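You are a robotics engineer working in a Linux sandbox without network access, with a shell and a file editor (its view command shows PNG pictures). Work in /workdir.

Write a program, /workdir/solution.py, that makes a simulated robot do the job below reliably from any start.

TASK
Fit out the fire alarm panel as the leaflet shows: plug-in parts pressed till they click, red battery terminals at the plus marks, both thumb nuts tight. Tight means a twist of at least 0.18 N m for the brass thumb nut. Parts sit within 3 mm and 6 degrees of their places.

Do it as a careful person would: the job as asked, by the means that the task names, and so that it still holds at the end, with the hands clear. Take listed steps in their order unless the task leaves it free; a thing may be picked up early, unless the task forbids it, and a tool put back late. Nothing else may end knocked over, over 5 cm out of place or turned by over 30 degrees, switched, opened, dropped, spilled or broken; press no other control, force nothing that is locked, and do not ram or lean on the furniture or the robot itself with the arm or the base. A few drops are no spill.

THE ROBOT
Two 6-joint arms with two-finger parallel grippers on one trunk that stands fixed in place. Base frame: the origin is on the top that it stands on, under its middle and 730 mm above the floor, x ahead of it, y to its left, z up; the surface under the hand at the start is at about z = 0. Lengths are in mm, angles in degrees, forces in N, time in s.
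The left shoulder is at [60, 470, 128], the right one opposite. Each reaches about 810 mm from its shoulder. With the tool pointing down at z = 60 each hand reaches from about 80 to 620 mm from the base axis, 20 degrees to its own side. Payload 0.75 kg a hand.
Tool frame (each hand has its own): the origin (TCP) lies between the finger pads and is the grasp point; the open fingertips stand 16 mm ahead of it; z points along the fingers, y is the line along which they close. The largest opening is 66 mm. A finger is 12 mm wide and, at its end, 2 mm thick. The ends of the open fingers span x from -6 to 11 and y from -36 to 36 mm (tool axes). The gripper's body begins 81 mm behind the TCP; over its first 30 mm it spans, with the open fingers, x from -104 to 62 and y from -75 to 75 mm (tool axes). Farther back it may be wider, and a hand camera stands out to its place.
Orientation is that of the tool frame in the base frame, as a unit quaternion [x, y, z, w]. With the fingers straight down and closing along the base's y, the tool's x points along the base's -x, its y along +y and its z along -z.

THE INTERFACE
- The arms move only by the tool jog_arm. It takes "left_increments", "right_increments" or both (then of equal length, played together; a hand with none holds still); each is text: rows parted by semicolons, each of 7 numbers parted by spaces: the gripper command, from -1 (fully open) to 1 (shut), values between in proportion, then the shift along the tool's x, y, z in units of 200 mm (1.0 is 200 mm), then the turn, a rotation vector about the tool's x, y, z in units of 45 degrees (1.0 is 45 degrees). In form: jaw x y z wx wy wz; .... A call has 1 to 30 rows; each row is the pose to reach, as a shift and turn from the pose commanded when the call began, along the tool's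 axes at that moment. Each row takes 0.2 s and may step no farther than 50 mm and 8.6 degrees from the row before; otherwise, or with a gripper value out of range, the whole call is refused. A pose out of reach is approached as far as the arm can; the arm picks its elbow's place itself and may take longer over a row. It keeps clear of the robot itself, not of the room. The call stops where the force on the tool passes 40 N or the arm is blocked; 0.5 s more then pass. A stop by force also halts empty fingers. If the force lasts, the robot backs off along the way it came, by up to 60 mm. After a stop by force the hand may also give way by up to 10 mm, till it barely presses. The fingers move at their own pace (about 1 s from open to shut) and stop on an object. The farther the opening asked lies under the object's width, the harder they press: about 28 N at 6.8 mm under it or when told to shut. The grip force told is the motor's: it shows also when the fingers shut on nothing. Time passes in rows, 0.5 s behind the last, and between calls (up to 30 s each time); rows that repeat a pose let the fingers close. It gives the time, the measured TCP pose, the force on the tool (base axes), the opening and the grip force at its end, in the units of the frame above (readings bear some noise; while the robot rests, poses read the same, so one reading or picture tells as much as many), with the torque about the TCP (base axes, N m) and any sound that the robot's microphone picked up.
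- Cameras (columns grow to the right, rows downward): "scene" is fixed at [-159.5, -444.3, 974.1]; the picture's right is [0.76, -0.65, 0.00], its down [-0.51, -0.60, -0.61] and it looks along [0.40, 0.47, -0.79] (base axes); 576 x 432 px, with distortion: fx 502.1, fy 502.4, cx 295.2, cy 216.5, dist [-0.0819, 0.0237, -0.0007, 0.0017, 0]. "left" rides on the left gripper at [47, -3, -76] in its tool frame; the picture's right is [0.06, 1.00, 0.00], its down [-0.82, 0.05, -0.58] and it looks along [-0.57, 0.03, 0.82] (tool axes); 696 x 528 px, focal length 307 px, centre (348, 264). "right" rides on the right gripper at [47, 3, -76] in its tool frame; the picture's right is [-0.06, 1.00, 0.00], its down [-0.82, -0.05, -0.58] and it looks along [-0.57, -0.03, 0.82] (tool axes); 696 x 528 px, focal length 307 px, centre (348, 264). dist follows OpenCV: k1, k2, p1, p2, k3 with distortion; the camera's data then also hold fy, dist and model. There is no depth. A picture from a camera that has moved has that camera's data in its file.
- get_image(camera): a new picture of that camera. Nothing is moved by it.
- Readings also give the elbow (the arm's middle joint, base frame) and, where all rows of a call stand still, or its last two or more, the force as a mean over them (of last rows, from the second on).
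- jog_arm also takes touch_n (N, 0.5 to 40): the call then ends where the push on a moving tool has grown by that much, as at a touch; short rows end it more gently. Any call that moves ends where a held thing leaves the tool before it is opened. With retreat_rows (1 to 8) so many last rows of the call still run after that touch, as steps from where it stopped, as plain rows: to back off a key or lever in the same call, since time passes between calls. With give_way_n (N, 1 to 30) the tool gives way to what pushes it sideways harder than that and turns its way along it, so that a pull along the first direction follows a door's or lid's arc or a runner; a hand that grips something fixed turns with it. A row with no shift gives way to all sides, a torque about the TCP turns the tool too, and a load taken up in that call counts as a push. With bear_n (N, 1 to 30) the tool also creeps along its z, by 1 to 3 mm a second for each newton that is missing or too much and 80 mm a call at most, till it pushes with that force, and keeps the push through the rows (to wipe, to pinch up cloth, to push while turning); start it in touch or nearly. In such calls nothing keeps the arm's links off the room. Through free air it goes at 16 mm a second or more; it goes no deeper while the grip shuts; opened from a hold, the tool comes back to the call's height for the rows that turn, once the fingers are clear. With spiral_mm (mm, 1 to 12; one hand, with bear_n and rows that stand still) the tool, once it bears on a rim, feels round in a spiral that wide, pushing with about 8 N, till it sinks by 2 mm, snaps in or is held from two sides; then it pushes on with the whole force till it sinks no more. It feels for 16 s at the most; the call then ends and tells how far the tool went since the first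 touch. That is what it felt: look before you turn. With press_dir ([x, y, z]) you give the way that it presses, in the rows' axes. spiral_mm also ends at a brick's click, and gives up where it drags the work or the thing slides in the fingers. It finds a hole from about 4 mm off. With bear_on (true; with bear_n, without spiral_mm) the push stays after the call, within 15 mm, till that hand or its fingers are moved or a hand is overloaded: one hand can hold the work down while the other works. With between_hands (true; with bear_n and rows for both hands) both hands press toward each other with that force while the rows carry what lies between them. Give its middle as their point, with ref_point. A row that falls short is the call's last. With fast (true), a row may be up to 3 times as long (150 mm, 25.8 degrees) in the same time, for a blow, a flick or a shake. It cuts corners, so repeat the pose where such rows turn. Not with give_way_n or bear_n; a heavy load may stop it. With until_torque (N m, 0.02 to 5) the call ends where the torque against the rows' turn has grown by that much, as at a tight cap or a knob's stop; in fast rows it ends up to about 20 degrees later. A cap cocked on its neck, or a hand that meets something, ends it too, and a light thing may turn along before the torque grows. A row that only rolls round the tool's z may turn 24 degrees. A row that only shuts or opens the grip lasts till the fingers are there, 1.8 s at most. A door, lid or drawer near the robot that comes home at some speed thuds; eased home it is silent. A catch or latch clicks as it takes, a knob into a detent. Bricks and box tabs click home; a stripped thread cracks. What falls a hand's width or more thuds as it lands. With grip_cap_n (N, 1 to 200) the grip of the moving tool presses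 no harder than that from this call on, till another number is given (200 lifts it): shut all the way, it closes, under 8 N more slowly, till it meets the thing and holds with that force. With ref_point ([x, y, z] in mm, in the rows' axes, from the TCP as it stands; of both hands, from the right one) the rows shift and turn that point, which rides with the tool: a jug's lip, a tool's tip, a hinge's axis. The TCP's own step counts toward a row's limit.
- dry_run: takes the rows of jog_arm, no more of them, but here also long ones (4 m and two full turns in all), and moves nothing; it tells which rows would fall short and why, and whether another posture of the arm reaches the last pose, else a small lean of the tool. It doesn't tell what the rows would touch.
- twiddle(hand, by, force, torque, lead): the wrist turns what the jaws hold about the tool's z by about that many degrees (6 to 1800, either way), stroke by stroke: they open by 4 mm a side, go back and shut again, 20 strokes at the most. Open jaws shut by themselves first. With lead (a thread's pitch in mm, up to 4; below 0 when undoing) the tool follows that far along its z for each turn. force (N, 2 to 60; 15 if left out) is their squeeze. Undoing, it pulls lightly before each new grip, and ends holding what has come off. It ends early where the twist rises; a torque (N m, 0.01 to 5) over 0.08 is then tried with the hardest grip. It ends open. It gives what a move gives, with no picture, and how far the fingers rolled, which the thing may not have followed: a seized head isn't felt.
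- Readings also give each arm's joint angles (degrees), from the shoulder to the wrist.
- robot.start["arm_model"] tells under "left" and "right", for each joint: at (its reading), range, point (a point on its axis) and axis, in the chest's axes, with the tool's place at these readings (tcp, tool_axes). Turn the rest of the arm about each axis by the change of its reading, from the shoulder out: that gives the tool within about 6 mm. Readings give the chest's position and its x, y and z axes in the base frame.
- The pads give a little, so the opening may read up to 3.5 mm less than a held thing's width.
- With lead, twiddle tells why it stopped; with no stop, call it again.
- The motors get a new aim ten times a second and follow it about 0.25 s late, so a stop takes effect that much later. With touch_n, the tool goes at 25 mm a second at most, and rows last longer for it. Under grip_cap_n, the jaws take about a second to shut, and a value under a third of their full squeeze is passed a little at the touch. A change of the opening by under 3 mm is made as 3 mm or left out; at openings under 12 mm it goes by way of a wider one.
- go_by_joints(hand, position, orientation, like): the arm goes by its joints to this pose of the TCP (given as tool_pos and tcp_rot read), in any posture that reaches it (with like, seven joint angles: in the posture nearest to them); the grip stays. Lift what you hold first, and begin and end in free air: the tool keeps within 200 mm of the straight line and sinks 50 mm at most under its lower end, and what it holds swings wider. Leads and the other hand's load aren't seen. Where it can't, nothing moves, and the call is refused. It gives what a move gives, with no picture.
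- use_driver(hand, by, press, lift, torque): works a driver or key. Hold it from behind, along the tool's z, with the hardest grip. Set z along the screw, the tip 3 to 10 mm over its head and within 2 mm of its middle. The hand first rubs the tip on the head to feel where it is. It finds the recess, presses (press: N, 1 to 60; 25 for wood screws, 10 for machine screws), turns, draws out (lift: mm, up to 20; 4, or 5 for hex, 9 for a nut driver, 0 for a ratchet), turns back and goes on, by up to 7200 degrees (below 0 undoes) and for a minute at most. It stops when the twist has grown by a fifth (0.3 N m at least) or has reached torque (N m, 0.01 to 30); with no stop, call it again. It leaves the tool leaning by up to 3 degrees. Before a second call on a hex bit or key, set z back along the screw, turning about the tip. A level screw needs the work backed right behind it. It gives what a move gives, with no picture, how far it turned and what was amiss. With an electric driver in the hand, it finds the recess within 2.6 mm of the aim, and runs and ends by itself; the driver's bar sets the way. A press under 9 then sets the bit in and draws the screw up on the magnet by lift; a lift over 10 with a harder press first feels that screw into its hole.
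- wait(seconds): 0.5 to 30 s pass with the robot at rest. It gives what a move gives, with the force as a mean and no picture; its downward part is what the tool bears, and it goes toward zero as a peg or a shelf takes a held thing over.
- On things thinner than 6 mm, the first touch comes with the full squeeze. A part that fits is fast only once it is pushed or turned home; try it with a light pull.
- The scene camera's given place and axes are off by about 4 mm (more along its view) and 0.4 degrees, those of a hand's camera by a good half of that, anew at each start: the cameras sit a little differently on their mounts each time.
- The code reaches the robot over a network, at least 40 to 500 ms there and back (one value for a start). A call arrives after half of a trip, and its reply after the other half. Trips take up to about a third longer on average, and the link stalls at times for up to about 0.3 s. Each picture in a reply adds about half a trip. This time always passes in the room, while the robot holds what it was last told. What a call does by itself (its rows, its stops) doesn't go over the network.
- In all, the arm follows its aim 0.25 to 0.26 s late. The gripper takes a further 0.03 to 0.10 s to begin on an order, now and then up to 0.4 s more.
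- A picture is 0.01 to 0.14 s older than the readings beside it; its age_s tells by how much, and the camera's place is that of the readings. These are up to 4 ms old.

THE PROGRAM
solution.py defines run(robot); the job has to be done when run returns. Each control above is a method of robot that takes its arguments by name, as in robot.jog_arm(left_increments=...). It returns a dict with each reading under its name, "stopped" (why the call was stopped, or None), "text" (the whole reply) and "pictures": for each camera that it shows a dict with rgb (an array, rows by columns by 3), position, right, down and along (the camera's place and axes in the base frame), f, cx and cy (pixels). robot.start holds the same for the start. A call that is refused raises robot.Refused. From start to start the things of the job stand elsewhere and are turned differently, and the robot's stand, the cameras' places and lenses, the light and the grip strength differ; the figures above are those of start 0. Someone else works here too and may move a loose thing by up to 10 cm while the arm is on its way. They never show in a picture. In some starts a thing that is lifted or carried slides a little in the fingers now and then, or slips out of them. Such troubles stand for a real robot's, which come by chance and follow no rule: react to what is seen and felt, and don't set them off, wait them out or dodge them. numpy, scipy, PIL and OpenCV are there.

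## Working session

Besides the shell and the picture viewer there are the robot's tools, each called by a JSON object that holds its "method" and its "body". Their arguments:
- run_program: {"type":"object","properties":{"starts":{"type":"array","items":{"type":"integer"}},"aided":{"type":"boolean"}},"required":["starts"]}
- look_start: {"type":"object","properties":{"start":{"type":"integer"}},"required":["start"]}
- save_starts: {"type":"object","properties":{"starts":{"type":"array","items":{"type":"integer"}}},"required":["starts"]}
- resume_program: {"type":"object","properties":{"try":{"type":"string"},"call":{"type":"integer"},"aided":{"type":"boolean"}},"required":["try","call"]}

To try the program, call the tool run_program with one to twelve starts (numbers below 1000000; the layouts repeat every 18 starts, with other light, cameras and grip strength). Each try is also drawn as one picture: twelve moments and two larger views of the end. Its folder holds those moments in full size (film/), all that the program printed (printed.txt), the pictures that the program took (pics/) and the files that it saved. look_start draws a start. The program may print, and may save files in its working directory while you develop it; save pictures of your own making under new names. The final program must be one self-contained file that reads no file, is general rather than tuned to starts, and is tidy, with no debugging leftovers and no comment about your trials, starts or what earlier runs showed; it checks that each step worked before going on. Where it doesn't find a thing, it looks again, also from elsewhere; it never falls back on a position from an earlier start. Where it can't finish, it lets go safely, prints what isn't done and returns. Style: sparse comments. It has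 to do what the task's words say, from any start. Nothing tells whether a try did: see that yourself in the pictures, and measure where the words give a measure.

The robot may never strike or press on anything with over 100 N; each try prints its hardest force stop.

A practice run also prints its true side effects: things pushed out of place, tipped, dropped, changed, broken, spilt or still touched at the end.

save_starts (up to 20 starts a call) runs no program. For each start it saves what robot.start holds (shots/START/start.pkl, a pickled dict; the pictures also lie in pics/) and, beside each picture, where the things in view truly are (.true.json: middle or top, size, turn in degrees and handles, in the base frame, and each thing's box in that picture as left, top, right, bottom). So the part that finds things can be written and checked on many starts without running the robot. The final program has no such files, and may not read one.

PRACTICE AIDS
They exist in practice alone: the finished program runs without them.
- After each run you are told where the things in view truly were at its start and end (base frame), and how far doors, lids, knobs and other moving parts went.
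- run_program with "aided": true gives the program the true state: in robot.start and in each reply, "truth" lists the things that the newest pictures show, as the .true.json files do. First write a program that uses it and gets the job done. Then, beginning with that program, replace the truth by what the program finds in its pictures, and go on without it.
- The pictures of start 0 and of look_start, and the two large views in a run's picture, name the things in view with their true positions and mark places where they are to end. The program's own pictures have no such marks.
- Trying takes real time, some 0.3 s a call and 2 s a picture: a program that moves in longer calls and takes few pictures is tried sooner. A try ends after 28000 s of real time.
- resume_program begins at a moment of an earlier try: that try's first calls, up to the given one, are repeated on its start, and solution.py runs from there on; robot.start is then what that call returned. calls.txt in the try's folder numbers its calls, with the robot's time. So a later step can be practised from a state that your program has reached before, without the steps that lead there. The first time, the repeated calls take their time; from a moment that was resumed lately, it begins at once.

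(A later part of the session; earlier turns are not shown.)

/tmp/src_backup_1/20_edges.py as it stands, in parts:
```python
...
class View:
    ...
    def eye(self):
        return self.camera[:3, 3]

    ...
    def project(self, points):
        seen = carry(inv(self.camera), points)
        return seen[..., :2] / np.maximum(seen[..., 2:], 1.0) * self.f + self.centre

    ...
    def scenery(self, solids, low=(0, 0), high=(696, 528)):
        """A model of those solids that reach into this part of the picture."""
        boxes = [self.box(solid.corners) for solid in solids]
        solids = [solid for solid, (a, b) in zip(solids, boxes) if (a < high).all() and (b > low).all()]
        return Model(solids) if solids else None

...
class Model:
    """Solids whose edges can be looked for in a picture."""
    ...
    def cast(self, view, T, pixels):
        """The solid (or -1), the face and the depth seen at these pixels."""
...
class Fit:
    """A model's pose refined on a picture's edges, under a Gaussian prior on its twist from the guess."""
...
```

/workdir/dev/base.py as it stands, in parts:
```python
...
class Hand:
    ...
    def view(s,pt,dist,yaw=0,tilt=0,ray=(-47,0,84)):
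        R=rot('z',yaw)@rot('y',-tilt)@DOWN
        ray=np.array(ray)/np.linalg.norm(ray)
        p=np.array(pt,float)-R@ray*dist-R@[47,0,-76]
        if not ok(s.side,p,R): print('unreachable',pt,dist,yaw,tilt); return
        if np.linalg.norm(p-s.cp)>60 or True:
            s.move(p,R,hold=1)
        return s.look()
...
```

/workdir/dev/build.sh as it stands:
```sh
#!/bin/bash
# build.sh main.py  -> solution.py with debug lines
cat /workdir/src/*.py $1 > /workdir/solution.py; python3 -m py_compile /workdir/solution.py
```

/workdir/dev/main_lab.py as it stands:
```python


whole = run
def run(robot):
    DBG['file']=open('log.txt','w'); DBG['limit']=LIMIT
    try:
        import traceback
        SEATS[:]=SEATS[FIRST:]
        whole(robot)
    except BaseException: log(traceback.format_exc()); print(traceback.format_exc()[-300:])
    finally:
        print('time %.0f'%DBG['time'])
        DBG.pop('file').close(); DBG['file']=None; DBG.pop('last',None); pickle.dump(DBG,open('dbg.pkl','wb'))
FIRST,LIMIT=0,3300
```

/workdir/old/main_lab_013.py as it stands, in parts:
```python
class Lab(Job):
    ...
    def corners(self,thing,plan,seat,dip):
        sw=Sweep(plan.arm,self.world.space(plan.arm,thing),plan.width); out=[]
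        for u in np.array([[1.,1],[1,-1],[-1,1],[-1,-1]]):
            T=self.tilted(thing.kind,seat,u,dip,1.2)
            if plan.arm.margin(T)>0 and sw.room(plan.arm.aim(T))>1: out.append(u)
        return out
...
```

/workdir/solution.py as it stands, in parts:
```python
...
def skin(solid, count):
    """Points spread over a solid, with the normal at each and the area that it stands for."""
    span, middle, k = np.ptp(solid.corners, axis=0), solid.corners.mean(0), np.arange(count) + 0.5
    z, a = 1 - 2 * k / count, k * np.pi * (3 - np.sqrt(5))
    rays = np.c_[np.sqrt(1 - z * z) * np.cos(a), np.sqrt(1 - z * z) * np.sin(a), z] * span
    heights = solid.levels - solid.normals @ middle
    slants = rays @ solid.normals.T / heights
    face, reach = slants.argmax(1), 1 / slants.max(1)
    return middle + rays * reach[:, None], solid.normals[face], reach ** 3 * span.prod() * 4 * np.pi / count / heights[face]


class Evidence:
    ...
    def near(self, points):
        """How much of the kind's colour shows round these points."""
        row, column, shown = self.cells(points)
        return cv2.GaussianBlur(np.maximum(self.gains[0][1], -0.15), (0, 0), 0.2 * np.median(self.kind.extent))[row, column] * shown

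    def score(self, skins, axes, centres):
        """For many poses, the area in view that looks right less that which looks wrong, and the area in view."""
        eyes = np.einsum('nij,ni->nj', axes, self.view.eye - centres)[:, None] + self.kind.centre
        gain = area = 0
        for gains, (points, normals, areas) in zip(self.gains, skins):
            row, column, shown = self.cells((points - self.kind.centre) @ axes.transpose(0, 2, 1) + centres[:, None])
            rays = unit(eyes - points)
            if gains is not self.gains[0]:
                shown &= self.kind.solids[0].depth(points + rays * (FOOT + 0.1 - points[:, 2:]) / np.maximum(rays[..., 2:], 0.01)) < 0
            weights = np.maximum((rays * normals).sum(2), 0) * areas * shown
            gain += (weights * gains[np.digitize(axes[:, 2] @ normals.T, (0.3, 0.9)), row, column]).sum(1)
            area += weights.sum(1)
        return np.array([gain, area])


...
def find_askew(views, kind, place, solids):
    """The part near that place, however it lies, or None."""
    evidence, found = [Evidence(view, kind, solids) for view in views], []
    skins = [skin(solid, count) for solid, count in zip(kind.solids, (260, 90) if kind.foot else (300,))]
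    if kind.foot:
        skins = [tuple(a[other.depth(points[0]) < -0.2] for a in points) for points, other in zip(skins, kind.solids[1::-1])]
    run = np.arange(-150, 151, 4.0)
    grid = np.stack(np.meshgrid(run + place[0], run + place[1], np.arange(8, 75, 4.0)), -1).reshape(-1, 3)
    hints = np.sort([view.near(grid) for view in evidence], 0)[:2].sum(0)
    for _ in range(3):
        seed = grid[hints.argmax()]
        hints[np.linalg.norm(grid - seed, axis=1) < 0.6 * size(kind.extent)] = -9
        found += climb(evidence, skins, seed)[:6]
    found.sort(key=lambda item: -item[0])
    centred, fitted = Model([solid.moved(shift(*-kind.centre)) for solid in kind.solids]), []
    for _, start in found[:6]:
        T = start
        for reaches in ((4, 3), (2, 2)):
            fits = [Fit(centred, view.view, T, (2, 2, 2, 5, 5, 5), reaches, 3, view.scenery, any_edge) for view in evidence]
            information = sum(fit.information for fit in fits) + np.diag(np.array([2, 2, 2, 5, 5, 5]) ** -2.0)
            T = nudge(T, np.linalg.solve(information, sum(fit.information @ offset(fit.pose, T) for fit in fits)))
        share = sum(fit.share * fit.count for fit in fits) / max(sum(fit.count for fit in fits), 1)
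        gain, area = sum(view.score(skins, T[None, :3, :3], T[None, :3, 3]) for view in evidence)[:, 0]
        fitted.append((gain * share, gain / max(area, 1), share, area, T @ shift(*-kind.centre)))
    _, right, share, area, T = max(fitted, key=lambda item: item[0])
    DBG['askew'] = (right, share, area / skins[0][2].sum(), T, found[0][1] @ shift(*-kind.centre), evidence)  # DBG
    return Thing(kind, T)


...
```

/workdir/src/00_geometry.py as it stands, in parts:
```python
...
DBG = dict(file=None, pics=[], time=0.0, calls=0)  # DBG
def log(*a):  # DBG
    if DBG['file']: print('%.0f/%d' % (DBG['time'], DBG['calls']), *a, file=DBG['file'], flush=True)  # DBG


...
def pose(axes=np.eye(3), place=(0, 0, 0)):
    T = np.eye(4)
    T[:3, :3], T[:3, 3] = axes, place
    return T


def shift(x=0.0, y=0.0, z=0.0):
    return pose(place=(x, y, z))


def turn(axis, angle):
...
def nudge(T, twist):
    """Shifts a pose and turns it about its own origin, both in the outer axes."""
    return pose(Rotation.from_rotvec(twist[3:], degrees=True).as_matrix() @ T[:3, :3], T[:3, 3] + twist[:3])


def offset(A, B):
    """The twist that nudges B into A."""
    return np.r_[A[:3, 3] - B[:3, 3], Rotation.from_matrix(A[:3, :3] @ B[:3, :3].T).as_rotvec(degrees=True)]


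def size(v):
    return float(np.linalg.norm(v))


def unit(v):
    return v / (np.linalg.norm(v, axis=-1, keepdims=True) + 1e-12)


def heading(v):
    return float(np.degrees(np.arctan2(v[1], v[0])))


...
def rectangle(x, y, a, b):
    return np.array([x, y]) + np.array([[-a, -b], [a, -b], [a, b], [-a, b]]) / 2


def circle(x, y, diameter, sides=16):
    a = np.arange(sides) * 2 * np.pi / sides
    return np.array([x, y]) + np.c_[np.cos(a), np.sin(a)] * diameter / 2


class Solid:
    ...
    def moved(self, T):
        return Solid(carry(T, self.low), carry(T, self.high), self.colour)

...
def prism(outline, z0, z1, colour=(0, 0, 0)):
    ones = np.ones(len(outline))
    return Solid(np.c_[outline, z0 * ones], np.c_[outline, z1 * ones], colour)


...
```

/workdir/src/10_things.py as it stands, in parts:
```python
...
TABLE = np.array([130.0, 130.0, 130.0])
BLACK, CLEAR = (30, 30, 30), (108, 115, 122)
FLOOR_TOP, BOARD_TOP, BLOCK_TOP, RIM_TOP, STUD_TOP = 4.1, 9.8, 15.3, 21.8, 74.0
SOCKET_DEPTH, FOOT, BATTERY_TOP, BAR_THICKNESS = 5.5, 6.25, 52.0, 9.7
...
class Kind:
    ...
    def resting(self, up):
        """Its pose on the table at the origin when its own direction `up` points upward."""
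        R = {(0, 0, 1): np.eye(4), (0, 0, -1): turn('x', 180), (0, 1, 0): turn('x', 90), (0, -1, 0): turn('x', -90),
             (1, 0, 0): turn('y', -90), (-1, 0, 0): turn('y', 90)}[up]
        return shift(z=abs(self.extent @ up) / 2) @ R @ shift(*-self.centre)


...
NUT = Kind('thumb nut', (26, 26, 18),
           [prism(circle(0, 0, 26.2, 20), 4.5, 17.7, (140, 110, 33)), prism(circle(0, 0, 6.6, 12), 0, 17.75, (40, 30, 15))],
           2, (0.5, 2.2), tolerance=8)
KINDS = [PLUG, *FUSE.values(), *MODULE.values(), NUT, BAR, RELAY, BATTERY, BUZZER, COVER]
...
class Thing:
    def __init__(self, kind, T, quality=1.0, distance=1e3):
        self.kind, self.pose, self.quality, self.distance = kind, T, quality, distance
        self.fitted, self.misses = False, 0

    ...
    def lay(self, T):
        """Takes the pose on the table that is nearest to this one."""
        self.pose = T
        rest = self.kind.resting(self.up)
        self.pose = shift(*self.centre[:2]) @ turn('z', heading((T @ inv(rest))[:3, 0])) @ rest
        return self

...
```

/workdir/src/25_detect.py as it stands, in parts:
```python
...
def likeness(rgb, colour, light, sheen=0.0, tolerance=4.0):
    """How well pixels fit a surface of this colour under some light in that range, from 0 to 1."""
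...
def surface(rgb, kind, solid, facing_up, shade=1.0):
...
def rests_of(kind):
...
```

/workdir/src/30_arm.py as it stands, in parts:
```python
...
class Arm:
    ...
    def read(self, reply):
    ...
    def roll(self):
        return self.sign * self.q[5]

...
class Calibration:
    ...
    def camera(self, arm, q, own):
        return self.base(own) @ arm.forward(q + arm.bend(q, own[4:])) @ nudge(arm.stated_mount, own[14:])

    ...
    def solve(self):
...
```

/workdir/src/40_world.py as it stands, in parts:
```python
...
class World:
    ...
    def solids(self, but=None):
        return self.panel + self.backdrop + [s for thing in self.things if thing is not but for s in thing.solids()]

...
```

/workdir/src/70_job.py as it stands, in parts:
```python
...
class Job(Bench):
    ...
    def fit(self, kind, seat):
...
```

View /tmp/m0.png

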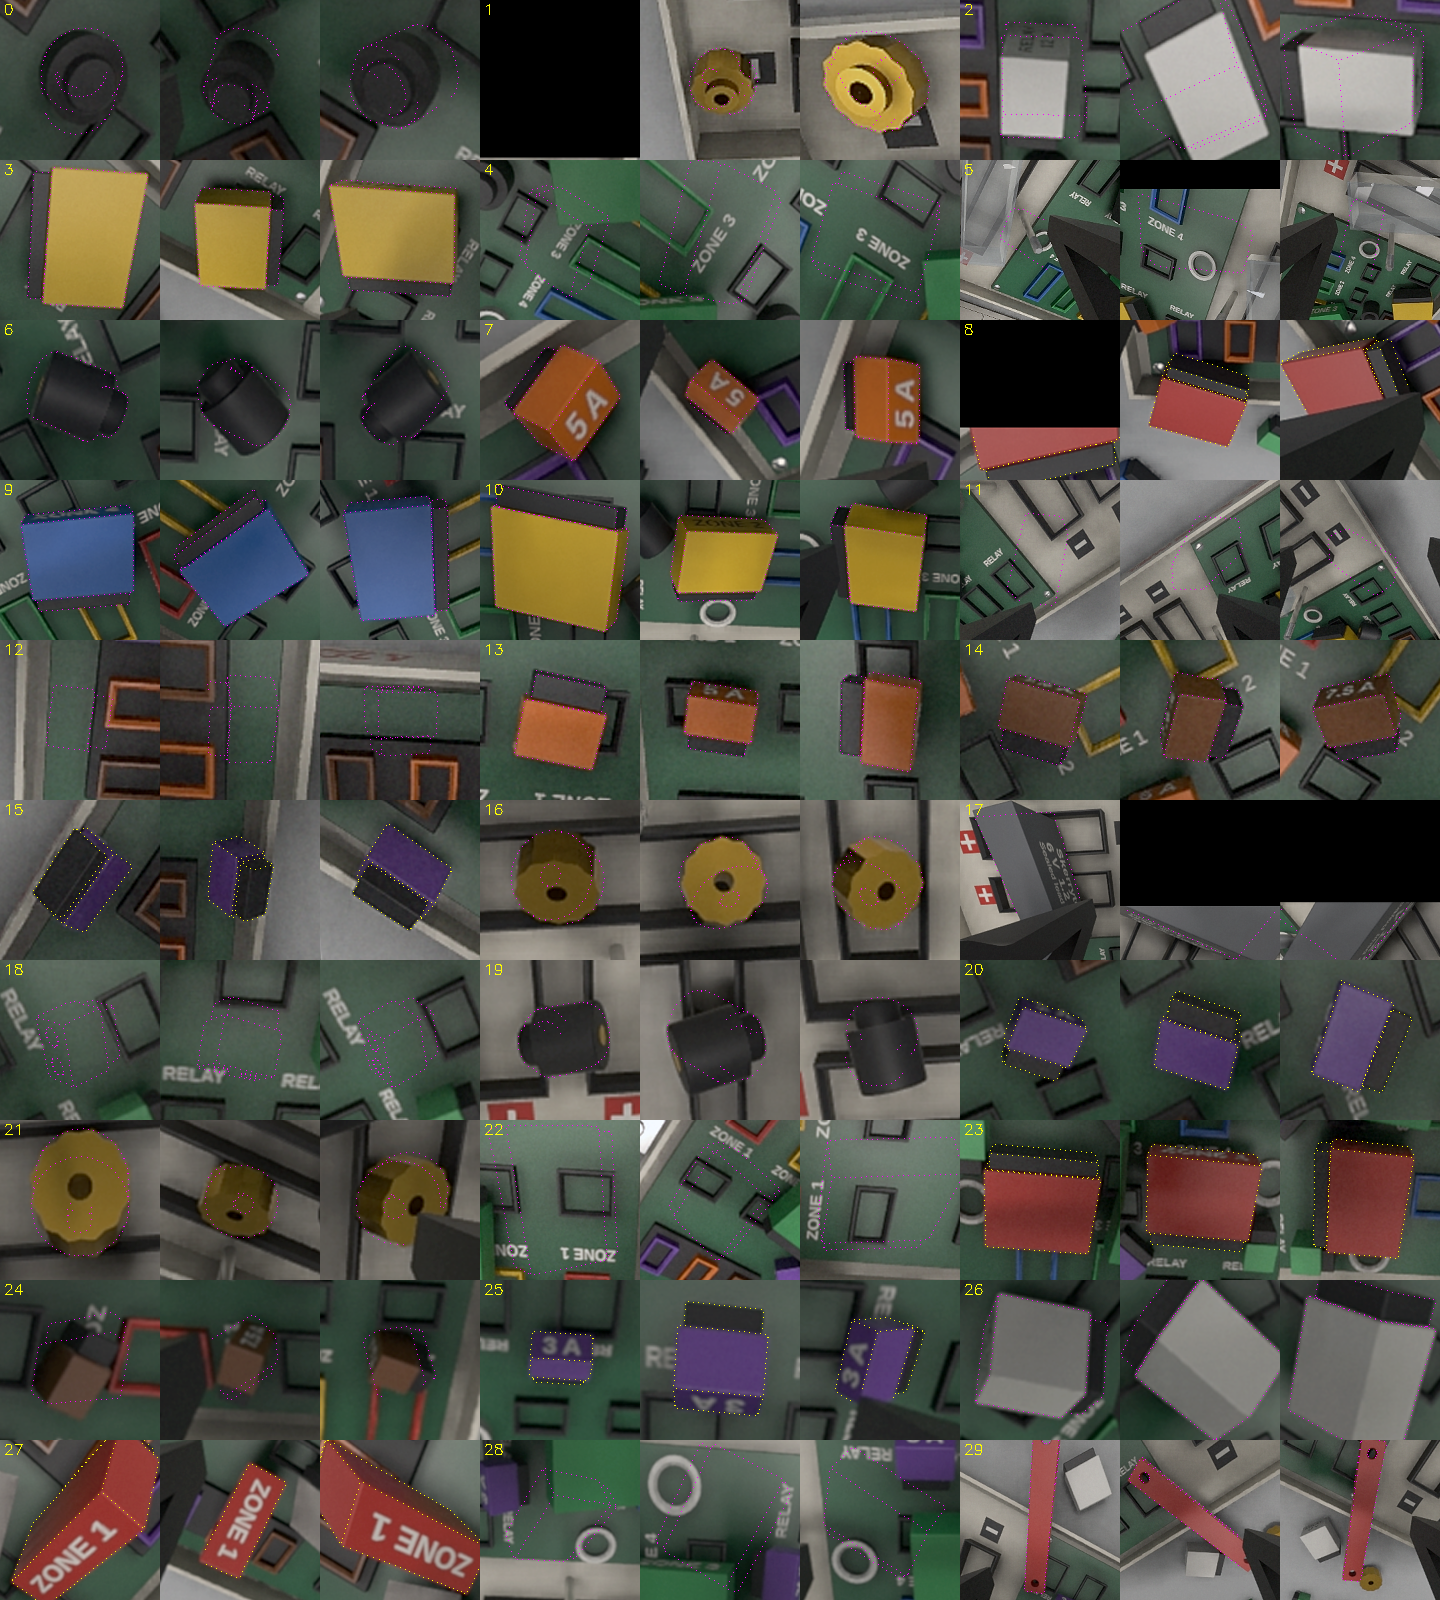

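```bash
cd /workdir && cat > src/28_askew.py <<'E'
# ---------------------------------------------------------------- parts that have fallen and lie askew

def face_points(solid, count):
    """Points spread over a solid, with the normal at each and the area that it stands for."""
    span, middle, k = np.ptp(solid.corners, axis=0), solid.corners.mean(0), np.arange(count) + 0.5
    z, a = 1 - 2 * k / count, k * np.pi * (3 - np.sqrt(5))
    rays = np.c_[np.sqrt(1 - z * z) * np.cos(a), np.sqrt(1 - z * z) * np.sin(a), z] * span
    heights = solid.levels - solid.normals @ middle
    slants = rays @ solid.normals.T / heights
    face, reach = slants.argmax(1), 1 / slants.max(1)
    return middle + rays * reach[:, None], solid.normals[face], reach ** 3 * span.prod() * 4 * np.pi / count / heights[face]


def edge_points(solid, spacing):
    """Points along a solid's edges, with the piece of edge that each stands for and the normals on both sides of it."""
    along, sides = solid.edges[:, 1] - solid.edges[:, 0], np.arange(len(solid.low))
    faces = np.r_[sides, sides, sides], np.r_[sides * 0 - 2, sides * 0 - 1, np.roll(sides, 1)]
    counts = np.ceil(np.linalg.norm(along, axis=1) / spacing).astype(int)
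    edge, share = np.array([(i, k + 0.5) for i, count in enumerate(counts) for k in range(count)]).T
    edge = edge.astype(int)
    pieces = (along / counts[:, None])[edge]
    return solid.edges[edge, 0] + pieces * share[:, None], pieces, *(solid.normals[face[edge]] for face in faces)


class Evidence:
    """What in a picture speaks for a part of some kind, beyond the things that are known to stand there."""

    def __init__(self, view, kind, solids):
        self.view, self.kind, self.scenery = view, kind, view.scenery(solids + [prism(rectangle(0, 0, 2e3, 2e3), -1, 0, tuple(TABLE))])
        pixels = np.stack(np.meshgrid(np.arange(0, view.width, 3), np.arange(0, view.height, 3)), -1)
        solid, _, depth = (np.array(a).repeat(3, 0).repeat(3, 1)[:view.height, :view.width]
                           for a in zip(*(self.scenery.cast(view, np.eye(4), row + 1) for row in pixels)))
        self.depth = depth * np.pad(view.free[1:-1, 1:-1], 1)
        palette, codes = np.unique([s.colour for s in self.scenery.solids], axis=0, return_inverse=True)
        known = np.full(depth.shape, 0.35)
        for code, colour in enumerate(palette):
            near = cv2.dilate((codes[solid] == code).astype(np.uint8), np.ones((3, 3), np.uint8)) > 0
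            known[near] = np.maximum(known[near], likeness(view.soft[near], colour, (0.3, 1.05), 45, 4))
        self.parts = []
        for solid in kind.solids[:1 + bool(kind.foot)]:
            side, top = (surface(view.soft, kind, solid, up, 0.7) for up in (False, True))
            self.parts.append((np.array([side, np.maximum(side, top), top]) - known, face_points(solid, 100 if self.parts else 250),
                               edge_points(solid, size(kind.extent) / 10)))
        soft = cv2.GaussianBlur(np.sqrt(view.image + 10), (0, 0), 1.3)
        slopes = ((cv2.Sobel(soft, -1, 1, 0) + 1j * cv2.Sobel(soft, -1, 0, 1)) ** 2).sum(2)
        self.edges = -slopes / (abs(slopes) + 1)

    def cells(self, points):
        """The place of each point in the picture, its row and column, and whether it shows there."""
        pixels = self.view.project(points)
        column, row = np.moveaxis(np.clip(np.round(pixels), 0, [self.view.width - 1, self.view.height - 1]).astype(int), -1, 0)
        return pixels @ [1, 1j], row, column, (points - self.view.eye) @ self.view.camera[:3, 2] < self.depth[row, column] + 3

    def near(self, points):
        """How much of the kind's colour shows round these points."""
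        _, row, column, shown = self.cells(points)
        gains = np.maximum(self.parts[0][0][1], -0.15) * (self.depth > 0)
        return cv2.GaussianBlur(gains, (0, 0), 0.4 * np.median(self.kind.extent))[row, column] * shown

    def score(self, axes, centres):
        """For many poses of the part's middle: how well colours and outline fit, in units of area."""
        eyes, total = np.einsum('nij,ni->nj', axes, self.view.eye - centres)[:, None] + self.kind.centre, 0

        def seen(points):
            place, row, column, shown = self.cells((points - self.kind.centre) @ axes.transpose(0, 2, 1) + centres[:, None])
            rays = unit(eyes - points)
            if points[:, 2].mean() < self.kind.foot:
                shown &= self.kind.solids[0].depth(points + rays * (FOOT + 0.1 - points[:, 2:]) / np.maximum(rays[..., 2:], 0.01)) < 0
            return place, row, column, shown, rays

        for gains, (points, normals, areas), (marks, pieces, one, other) in self.parts:
            _, row, column, shown, rays = seen(points)
            lit = np.digitize(axes[:, 2] @ normals.T, (0.3, 0.9))
            total += (np.maximum((rays * normals).sum(2), 0) * shown * gains[lit, row, column]) @ areas
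            place, row, column, shown, rays = seen(marks)
            along = self.cells((marks + pieces - self.kind.centre) @ axes.transpose(0, 2, 1) + centres[:, None])[0] - place
            shown &= (rays * one).sum(2) * (rays * other).sum(2) < 0
            fits = (self.edges[row, column] * along.conj() ** 2).real / (abs(along) ** 2 + 1e-9) - 0.3
            total += 0.15 * size(self.kind.extent) * (fits * shown * np.linalg.norm(np.cross(rays, pieces), axis=2)).sum(1)
        return total


def climb(evidence, seed):
    """Poses of a part's middle near the seed with their scores, each improved by random steps; the best first."""
    kind, dice = evidence[0].kind, np.random.default_rng(0)
    rests = np.array([(turn('z', yaw) @ kind.resting(up))[:3, :3] for up, span in rests_of(kind) for yaw in range(0, span, 10)])
    axes = np.r_[rests[dice.integers(len(rests), size=1200)], Rotation.random(600, random_state=0).as_matrix()]
    centres, scores = np.tile(seed, (len(axes), 1)), np.full(len(axes), -np.inf)
    for scale, count in [(1, 1800), (1, 200), (0.8, 80), (0.7, 50)] + [(scale, 24) for scale in np.geomspace(0.7, 0.1, 10)]:
        best, tries = np.argsort(-scores)[:count], 900 // count + 1
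        axes, centres, scores = axes[best], centres[best], scores[best]
        steps = dice.normal(size=(count * tries, 6)) * dice.uniform(0.2, 1, (count * tries, 1)) * scale
        new_axes = Rotation.from_rotvec(steps[:, 3:] * 16, degrees=True).as_matrix() @ axes.repeat(tries, 0)
        new_centres = centres.repeat(tries, 0) + steps[:, :3] * 0.14 * size(kind.extent)
        new = sum(view.score(new_axes, new_centres) for view in evidence)
        best = new.reshape(count, tries).argmax(1) + np.arange(count) * tries
        better = new[best] > scores
        axes[better], centres[better], scores[better] = (a[best[better]] for a in (new_axes, new_centres, new))
    return [(scores[i], pose(axes[i], centres[i])) for i in np.argsort(-scores)]


def find_askew(views, kind, place, solids):
    """The part near that place, however it lies, or None."""
    evidence, found = [Evidence(view, kind, solids) for view in views], []
    run = np.arange(-150, 151, 4.0)
    grid = np.stack(np.meshgrid(run + place[0], run + place[1], np.arange(8, 75, 4.0)), -1).reshape(-1, 3)
    hints = np.sort([view.near(grid) for view in evidence], 0)[:2].sum(0)
    for _ in range(3):
        seed = grid[hints.argmax()]
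        hints[np.linalg.norm(grid - seed, axis=1) < 0.6 * size(kind.extent)] = -9
        found += climb(evidence, seed)[:6]
    found.sort(key=lambda item: -item[0])
    centred, fitted = Model([solid.moved(shift(*-kind.centre)) for solid in kind.solids]), []
    for _, T in found[:6]:
        for reaches in ((4, 3), (2, 2)):
            fits = [Fit(centred, view.view, T, (2, 2, 2, 5, 5, 5), reaches, 3, view.scenery, any_edge) for view in evidence]
            information = sum(fit.information for fit in fits) + np.diag(np.array([2, 2, 2, 5, 5, 5]) ** -2.0)
            T = nudge(T, np.linalg.solve(information, sum(fit.information @ offset(fit.pose, T) for fit in fits)))
        share = sum(fit.share * fit.count for fit in fits) / max(sum(fit.count for fit in fits), 1)
        score = sum(view.score(T[None, :3, :3], T[None, :3, 3])[0] for view in evidence) / (kind.extent @ np.roll(kind.extent, 1))
        fitted.append((score * share, score, share, T @ shift(*-kind.centre)))
    _, score, share, T = max(fitted, key=lambda item: item[0])
    DBG['askew'] = (score, share, 0, T, found[0][1] @ shift(*-kind.centre), evidence)  # DBG
    return Thing(kind, T)


E
dev/build.sh dev/main_lab.py; export OMP_NUM_THREADS=1 OPENBLAS_NUM_THREADS=1; time python3 dev/t_askew.py 0 1 2 4 5 6 12 16 17 18 19 21 22 24 28 30 34 38 40 41 44 46 47 49 50 52 55 56 57 58
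```

```text
 0 buzzer             ok right 1.24 share 0.79 area 0.00 err [ 2.04 -1.32  0.49] tilt 179/180 fit-moved [0.62 1.12] 29.1s
 1 thumb nut          ok right 0.80 share 0.94 area 0.00 err None tilt 179/None fit-moved [1.08 5.02] 19.9s
 2 relay              ok right 1.42 share 0.95 area 0.00 err [ 1.59 -1.43  0.58] tilt 90/90 fit-moved [0.85 2.94] 24.5s
 4 green zone module  ok right 0.42 share 0.53 area 0.00 err [ 1.85 -2.1   6.41] tilt 81/90 fit-moved [2.12 4.14] 22.9s
 5 fuse cover         ok right 0.02 share 0.91 area 0.00 err None tilt 34/None fit-moved [13.57 35.9 ] 14.8s
 6 buzzer             ok right 0.93 share 0.85 area 0.00 err [ 3.65 -6.99 -0.41] tilt 92/91 fit-moved [ 0.47 13.86] 31.5s
12 terminal plug      ok right 0.67 share 0.89 area 0.00 err [ 0.57 -2.23 -0.31] tilt 180/180 fit-moved [0.28 3.38] 23.7s
16 thumb nut          ok right 1.16 share 0.85 area 0.00 err None tilt 153/None fit-moved [ 1.98 54.96] 19.5s
17 battery            ok right 0.57 share 0.50 area 0.00 err [ 0.85 -1.18  2.86] tilt 5/180 fit-moved [0.84 3.56] 16.1s
18 terminal plug      ok right 0.81 share 0.95 area 0.00 err [-3.62  0.59  0.17] tilt 90/90 fit-moved [0.71 1.72] 23.8s
19 buzzer             ok right 0.49 share 0.92 area 0.00 err [-4.63  1.48 -0.07] tilt 75/74 fit-moved [ 1.78 13.99] 31.1s
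21 thumb nut          ok right 1.01 share 0.89 area 0.00 err None tilt 25/None fit-moved [  3.3 174.8] 19.3s
22 green zone module  ok right 0.88 share 0.98 area 0.00 err [-3.62  1.01 -0.12] tilt 90/90 fit-moved [1.19 2.76] 22.0s
24 brown fuse         ok right 1.06 share 0.83 area 0.00 err [-3.1   1.   -1.75] tilt 91/90 fit-moved [0.41 4.01] 20.0s
28 green zone module  ok right 1.00 share 0.96 area 0.00 err [-3.45  0.16 -1.39] tilt 91/91 fit-moved [ 3.67 19.93] 19.4s
30 terminal plug      ok right 1.03 share 0.89 area 0.00 err [6.06 2.77 0.56] tilt 101/100 fit-moved [  0.58 179.38] 23.0s
34 relay              ok right 1.73 share 0.98 area 0.00 err [6.46 3.23 0.1 ] tilt 59/59 fit-moved [  0.69 178.75] 23.5s
38 yellow zone module ok right 1.30 share 0.88 area 0.00 err [ 2.04 -5.54 -1.33] tilt 166/167 fit-moved [0.37 0.58] 23.7s
40 fuse cover         ok right 0.13 share 0.67 area 0.00 err None tilt 89/None fit-moved [ 14.92 179.57] 14.6s
41 battery            ok right 0.29 share 0.66 area 0.00 err [  3.48  -9.5  -27.18] tilt 91/92 fit-moved [1.04 2.24] 16.8s
44 relay              ok right 1.79 share 0.98 area 0.00 err [-6.22  0.97  0.06] tilt 75/75 fit-moved [0.87 2.25] 21.5s
46 fuse cover         ok right 0.66 share 0.72 area 0.00 err None tilt 13/None fit-moved [17.67 24.85] 14.7s
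47 terminal plug      ok right 0.75 share 0.89 area 0.00 err [ 6.59 -3.77 -0.78] tilt 63/63 fit-moved [0.45 9.54] 20.5s
49 relay              ok right 1.66 share 0.96 area 0.00 err [ 7.22 -3.52 -0.78] tilt 90/90 fit-moved [1.14 3.36] 20.4s
50 green zone module  ok right 1.31 share 0.95 area 0.00 err [ 5.71 -2.81 -1.03] tilt 96/95 fit-moved [0.18 5.41] 18.7s
52 battery            ok right 0.68 share 0.89 area 0.00 err [ 3.5  -3.3  -1.45] tilt 90/90 fit-moved [1.1  3.08] 15.3s
55 thumb nut          ok right 0.58 share 0.81 area 0.00 err None tilt 102/None fit-moved [  4.86 170.85] 16.8s
56 relay              ok right 1.67 share 0.98 area 0.00 err [ 2.24 -2.11 -0.77] tilt 90/90 fit-moved [ 1.49 11.27] 26.0s
57 battery            ok right 1.29 share 0.79 area 0.00 err [ 0.61 -3.94 -0.72] tilt 87/86 fit-moved [0.8  7.89] 13.8s
58 clamp bar          ok right 3.36 share 0.91 area 0.00 err [-1.84 -1.72 -0.  ] tilt 0/1 fit-moved [  2.3  179.87] 14.9s
real	5m21.713s
user	10m17.599s
sys	0m3.634s
```

View /tmp/m0.png

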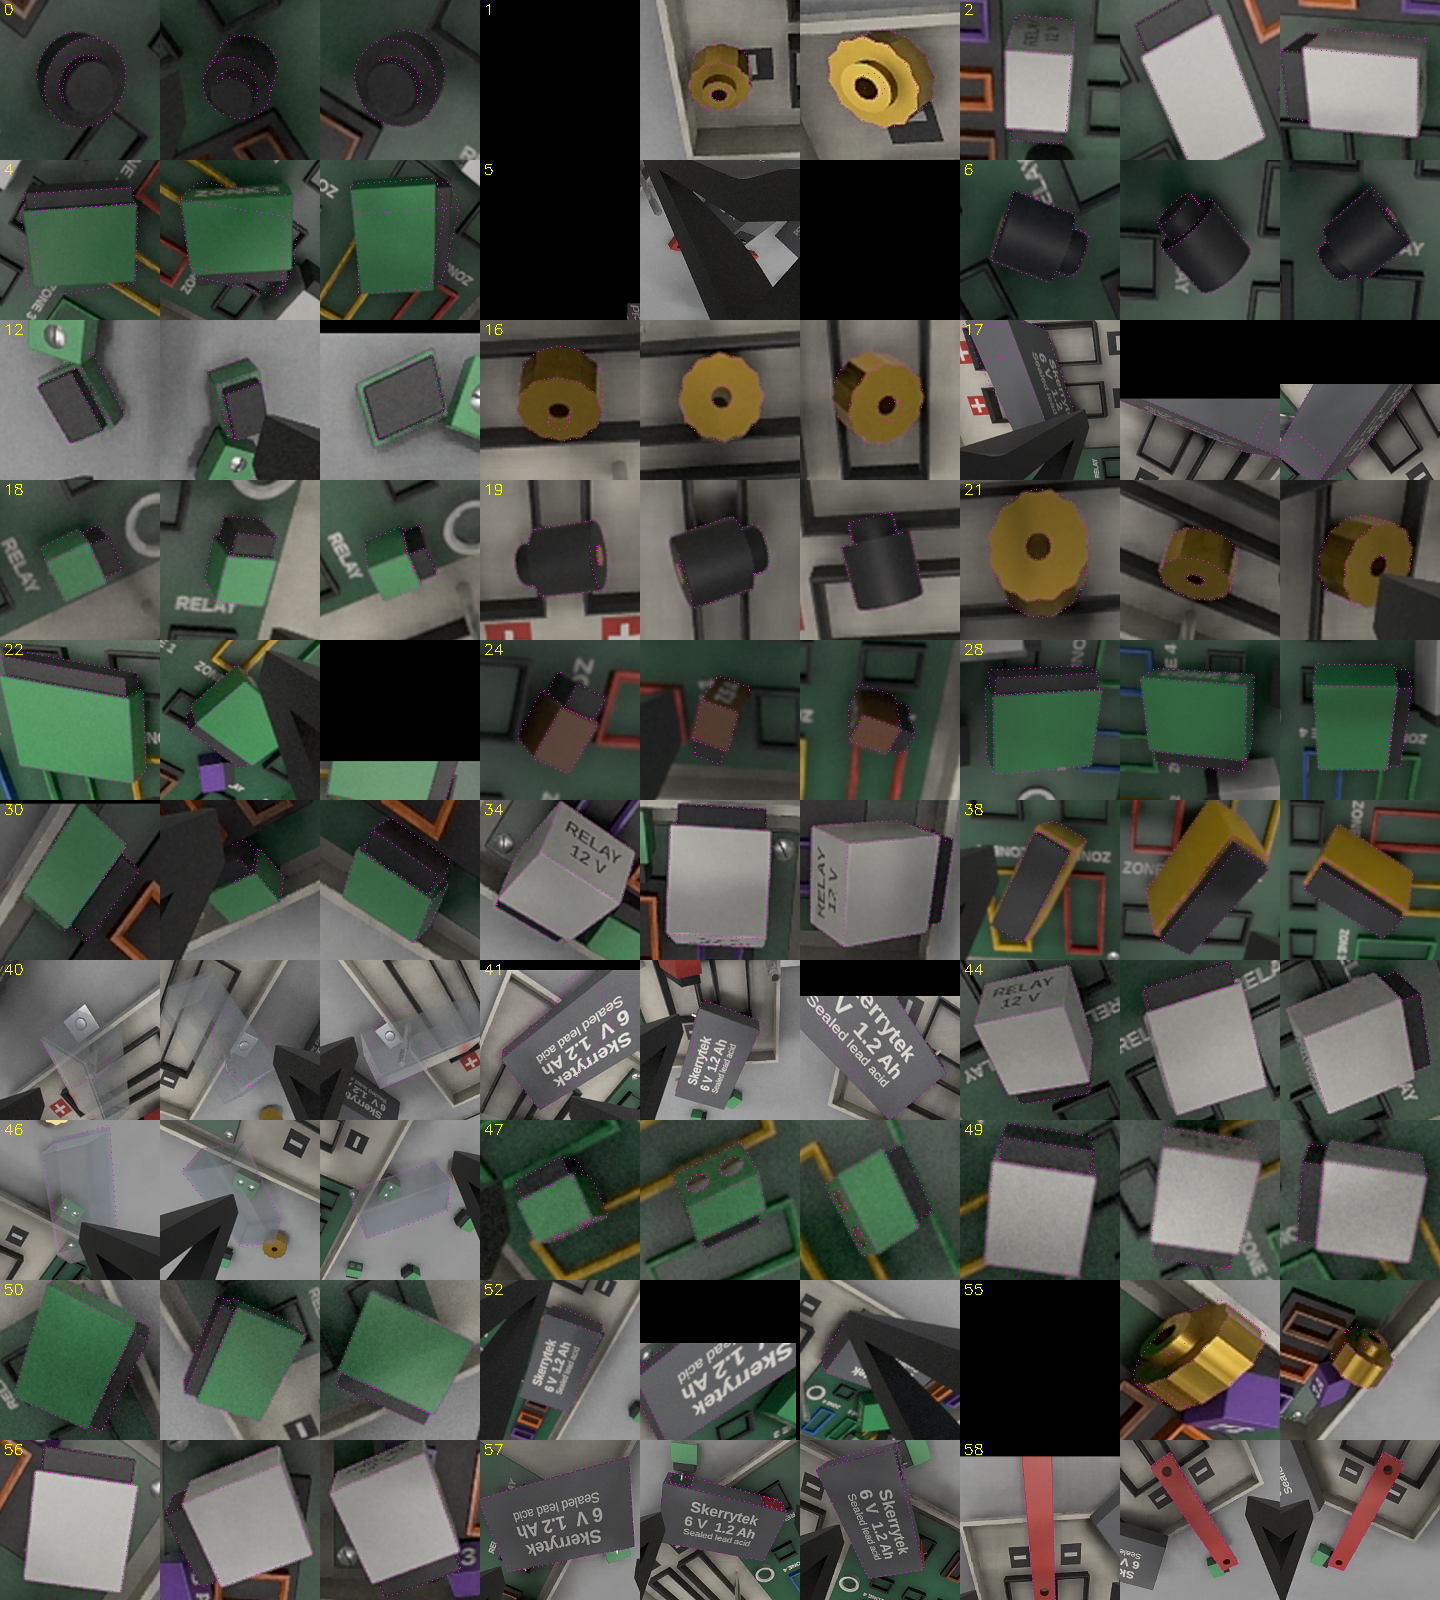

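```bash
cd /workdir && python3 - <<'E'
def sub(p,a,b,n=1):
    s=open(p).read(); assert s.count(a)>=1,(p,a); assert n==0 or s.count(a)==n,(p,a,s.count(a)); open(p,'w').write(s.replace(a,b))
# nut collar
sub('src/10_things.py',"""           [prism(circle(0, 0, 26.2, 20), 4.5, 17.7, (140, 110, 33)), prism(circle(0, 0, 6.6, 12), 0, 17.75, (40, 30, 15))],
""","""           [prism(circle(0, 0, 26.2, 20), 4.5, 17.7, BRASS), prism(circle(0, 0, 14, 16), 0.05, 4.5, BRASS),
            prism(circle(0, 0, 6.6, 12), 0, 17.75, (40, 30, 15))],
""")
sub('src/10_things.py',"BLACK, CLEAR = (30, 30, 30), (108, 115, 122)","BLACK, CLEAR, BRASS = (30, 30, 30), (108, 115, 122), (140, 110, 33)")
sub('src/10_things.py',"self.fitted, self.misses = False, 0","self.fitted, self.askew, self.misses = False, False, 0")
sub('src/10_things.py',"""        self.pose = T
        rest""","""        self.pose, self.askew = T, False
        rest""")
p='src/28_askew.py'
sub(p,"""        self.parts = []
        for solid in kind.solids[:1 + bool(kind.foot)]:
""","""        self.parts, self.neck = [], kind.solids[0].low[0, 2]
        for solid in kind.solids[:1 + bool(self.neck)]:
""")
sub(p,"""            if points[:, 2].mean() < self.kind.foot:
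                shown &= self.kind.solids[0].depth(points + rays * (FOOT + 0.1 - points[:, 2:]) / np.maximum(rays[..., 2:], 0.01)) < 0
""","""            if points[:, 2].mean() < self.neck:
                under_body = points + rays * (self.neck + 0.1 - points[:, 2:]) / np.maximum(rays[..., 2:], 0.01)
                shown &= self.kind.solids[0].depth(under_body) < 0
""")
s=open(p).read(); s=s[:s.index("def find_askew")]+'''def settle_on_edges(evidence, T):
    """Refines the pose of a part's middle in all pictures at once; also returns the share of its edges that is found."""
    kind, spread = evidence[0].kind, np.array([2, 2, 2, 5, 5, 5.0])
    model = Model([solid.moved(shift(*-kind.centre)) for solid in kind.solids])
    for reaches in ((4, 3), (2, 2)):
        fits = [Fit(model, item.view, T, spread, reaches, 3, item.scenery, any_edge) for item in evidence]
        information = sum(fit.information for fit in fits) + np.diag(spread ** -2)
        T = nudge(T, np.linalg.solve(information, sum(fit.information @ offset(fit.pose, T) for fit in fits)))
    return T, sum(fit.share * fit.count for fit in fits) / max(sum(fit.count for fit in fits), 1)


def find_askew(views, kind, place, solids):
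    """The part near that place, however it lies, or None."""
    if len(views) < 2:
        return None
    evidence, run, found = [Evidence(view, kind, solids) for view in views], np.arange(-150, 151, 4.0), []
    grid = np.stack(np.meshgrid(run + place[0], run + place[1], np.arange(8, 75, 4.0)), -1).reshape(-1, 3)
    hints = np.sort([item.near(grid) for item in evidence], 0)[-2:].prod(0)
    for _ in range(3):
        seed = grid[hints.argmax()]
        hints[np.linalg.norm(grid - seed, axis=1) < 0.3 * size(kind.extent)] = 0
        for _, T in climb(evidence, seed)[:3]:
            T, share = settle_on_edges(evidence, T)
            score = sum(item.score(T[None, :3, :3], T[None, :3, 3])[0] for item in evidence)
            found.append((share * score / (kind.extent @ np.roll(kind.extent, 1)), share, T))
    score, share, T = max(found, key=lambda item: item[0])
    if kind.round:
        T = T @ turn('z', heading(T[2]) - 90 * (abs(T[2, 2]) < 0.7))
    thing = Thing(kind, T @ shift(*-kind.centre), share)
    thing.askew = True
    DBG['askew'] = (score, share, 0, thing.pose, thing.pose, evidence)  # DBG
    log('   askew', kind.name, '%.2f %.2f' % (score, share), thing.centre, thing.pose[2, :3])  # DBG
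    return thing if score > 0.2 else None


'''
open(p,'w').write(s)
sub(p,"""        return cv2.GaussianBlur(gains, (0, 0), 0.4 * np.median(self.kind.extent))[row, column] * shown
""","""        return np.maximum(cv2.GaussianBlur(gains, (0, 0), 0.4 * np.median(self.kind.extent))[row, column], 0) * shown
""")
E
dev/build.sh dev/main_lab.py; export OMP_NUM_THREADS=1 OPENBLAS_NUM_THREADS=1; (time python3 dev/t_askew.py) > /tmp/ask.txt 2>&1 &
sleep 570; cut -c1-110 /tmp/ask.txt
```

```text
(no output)
```

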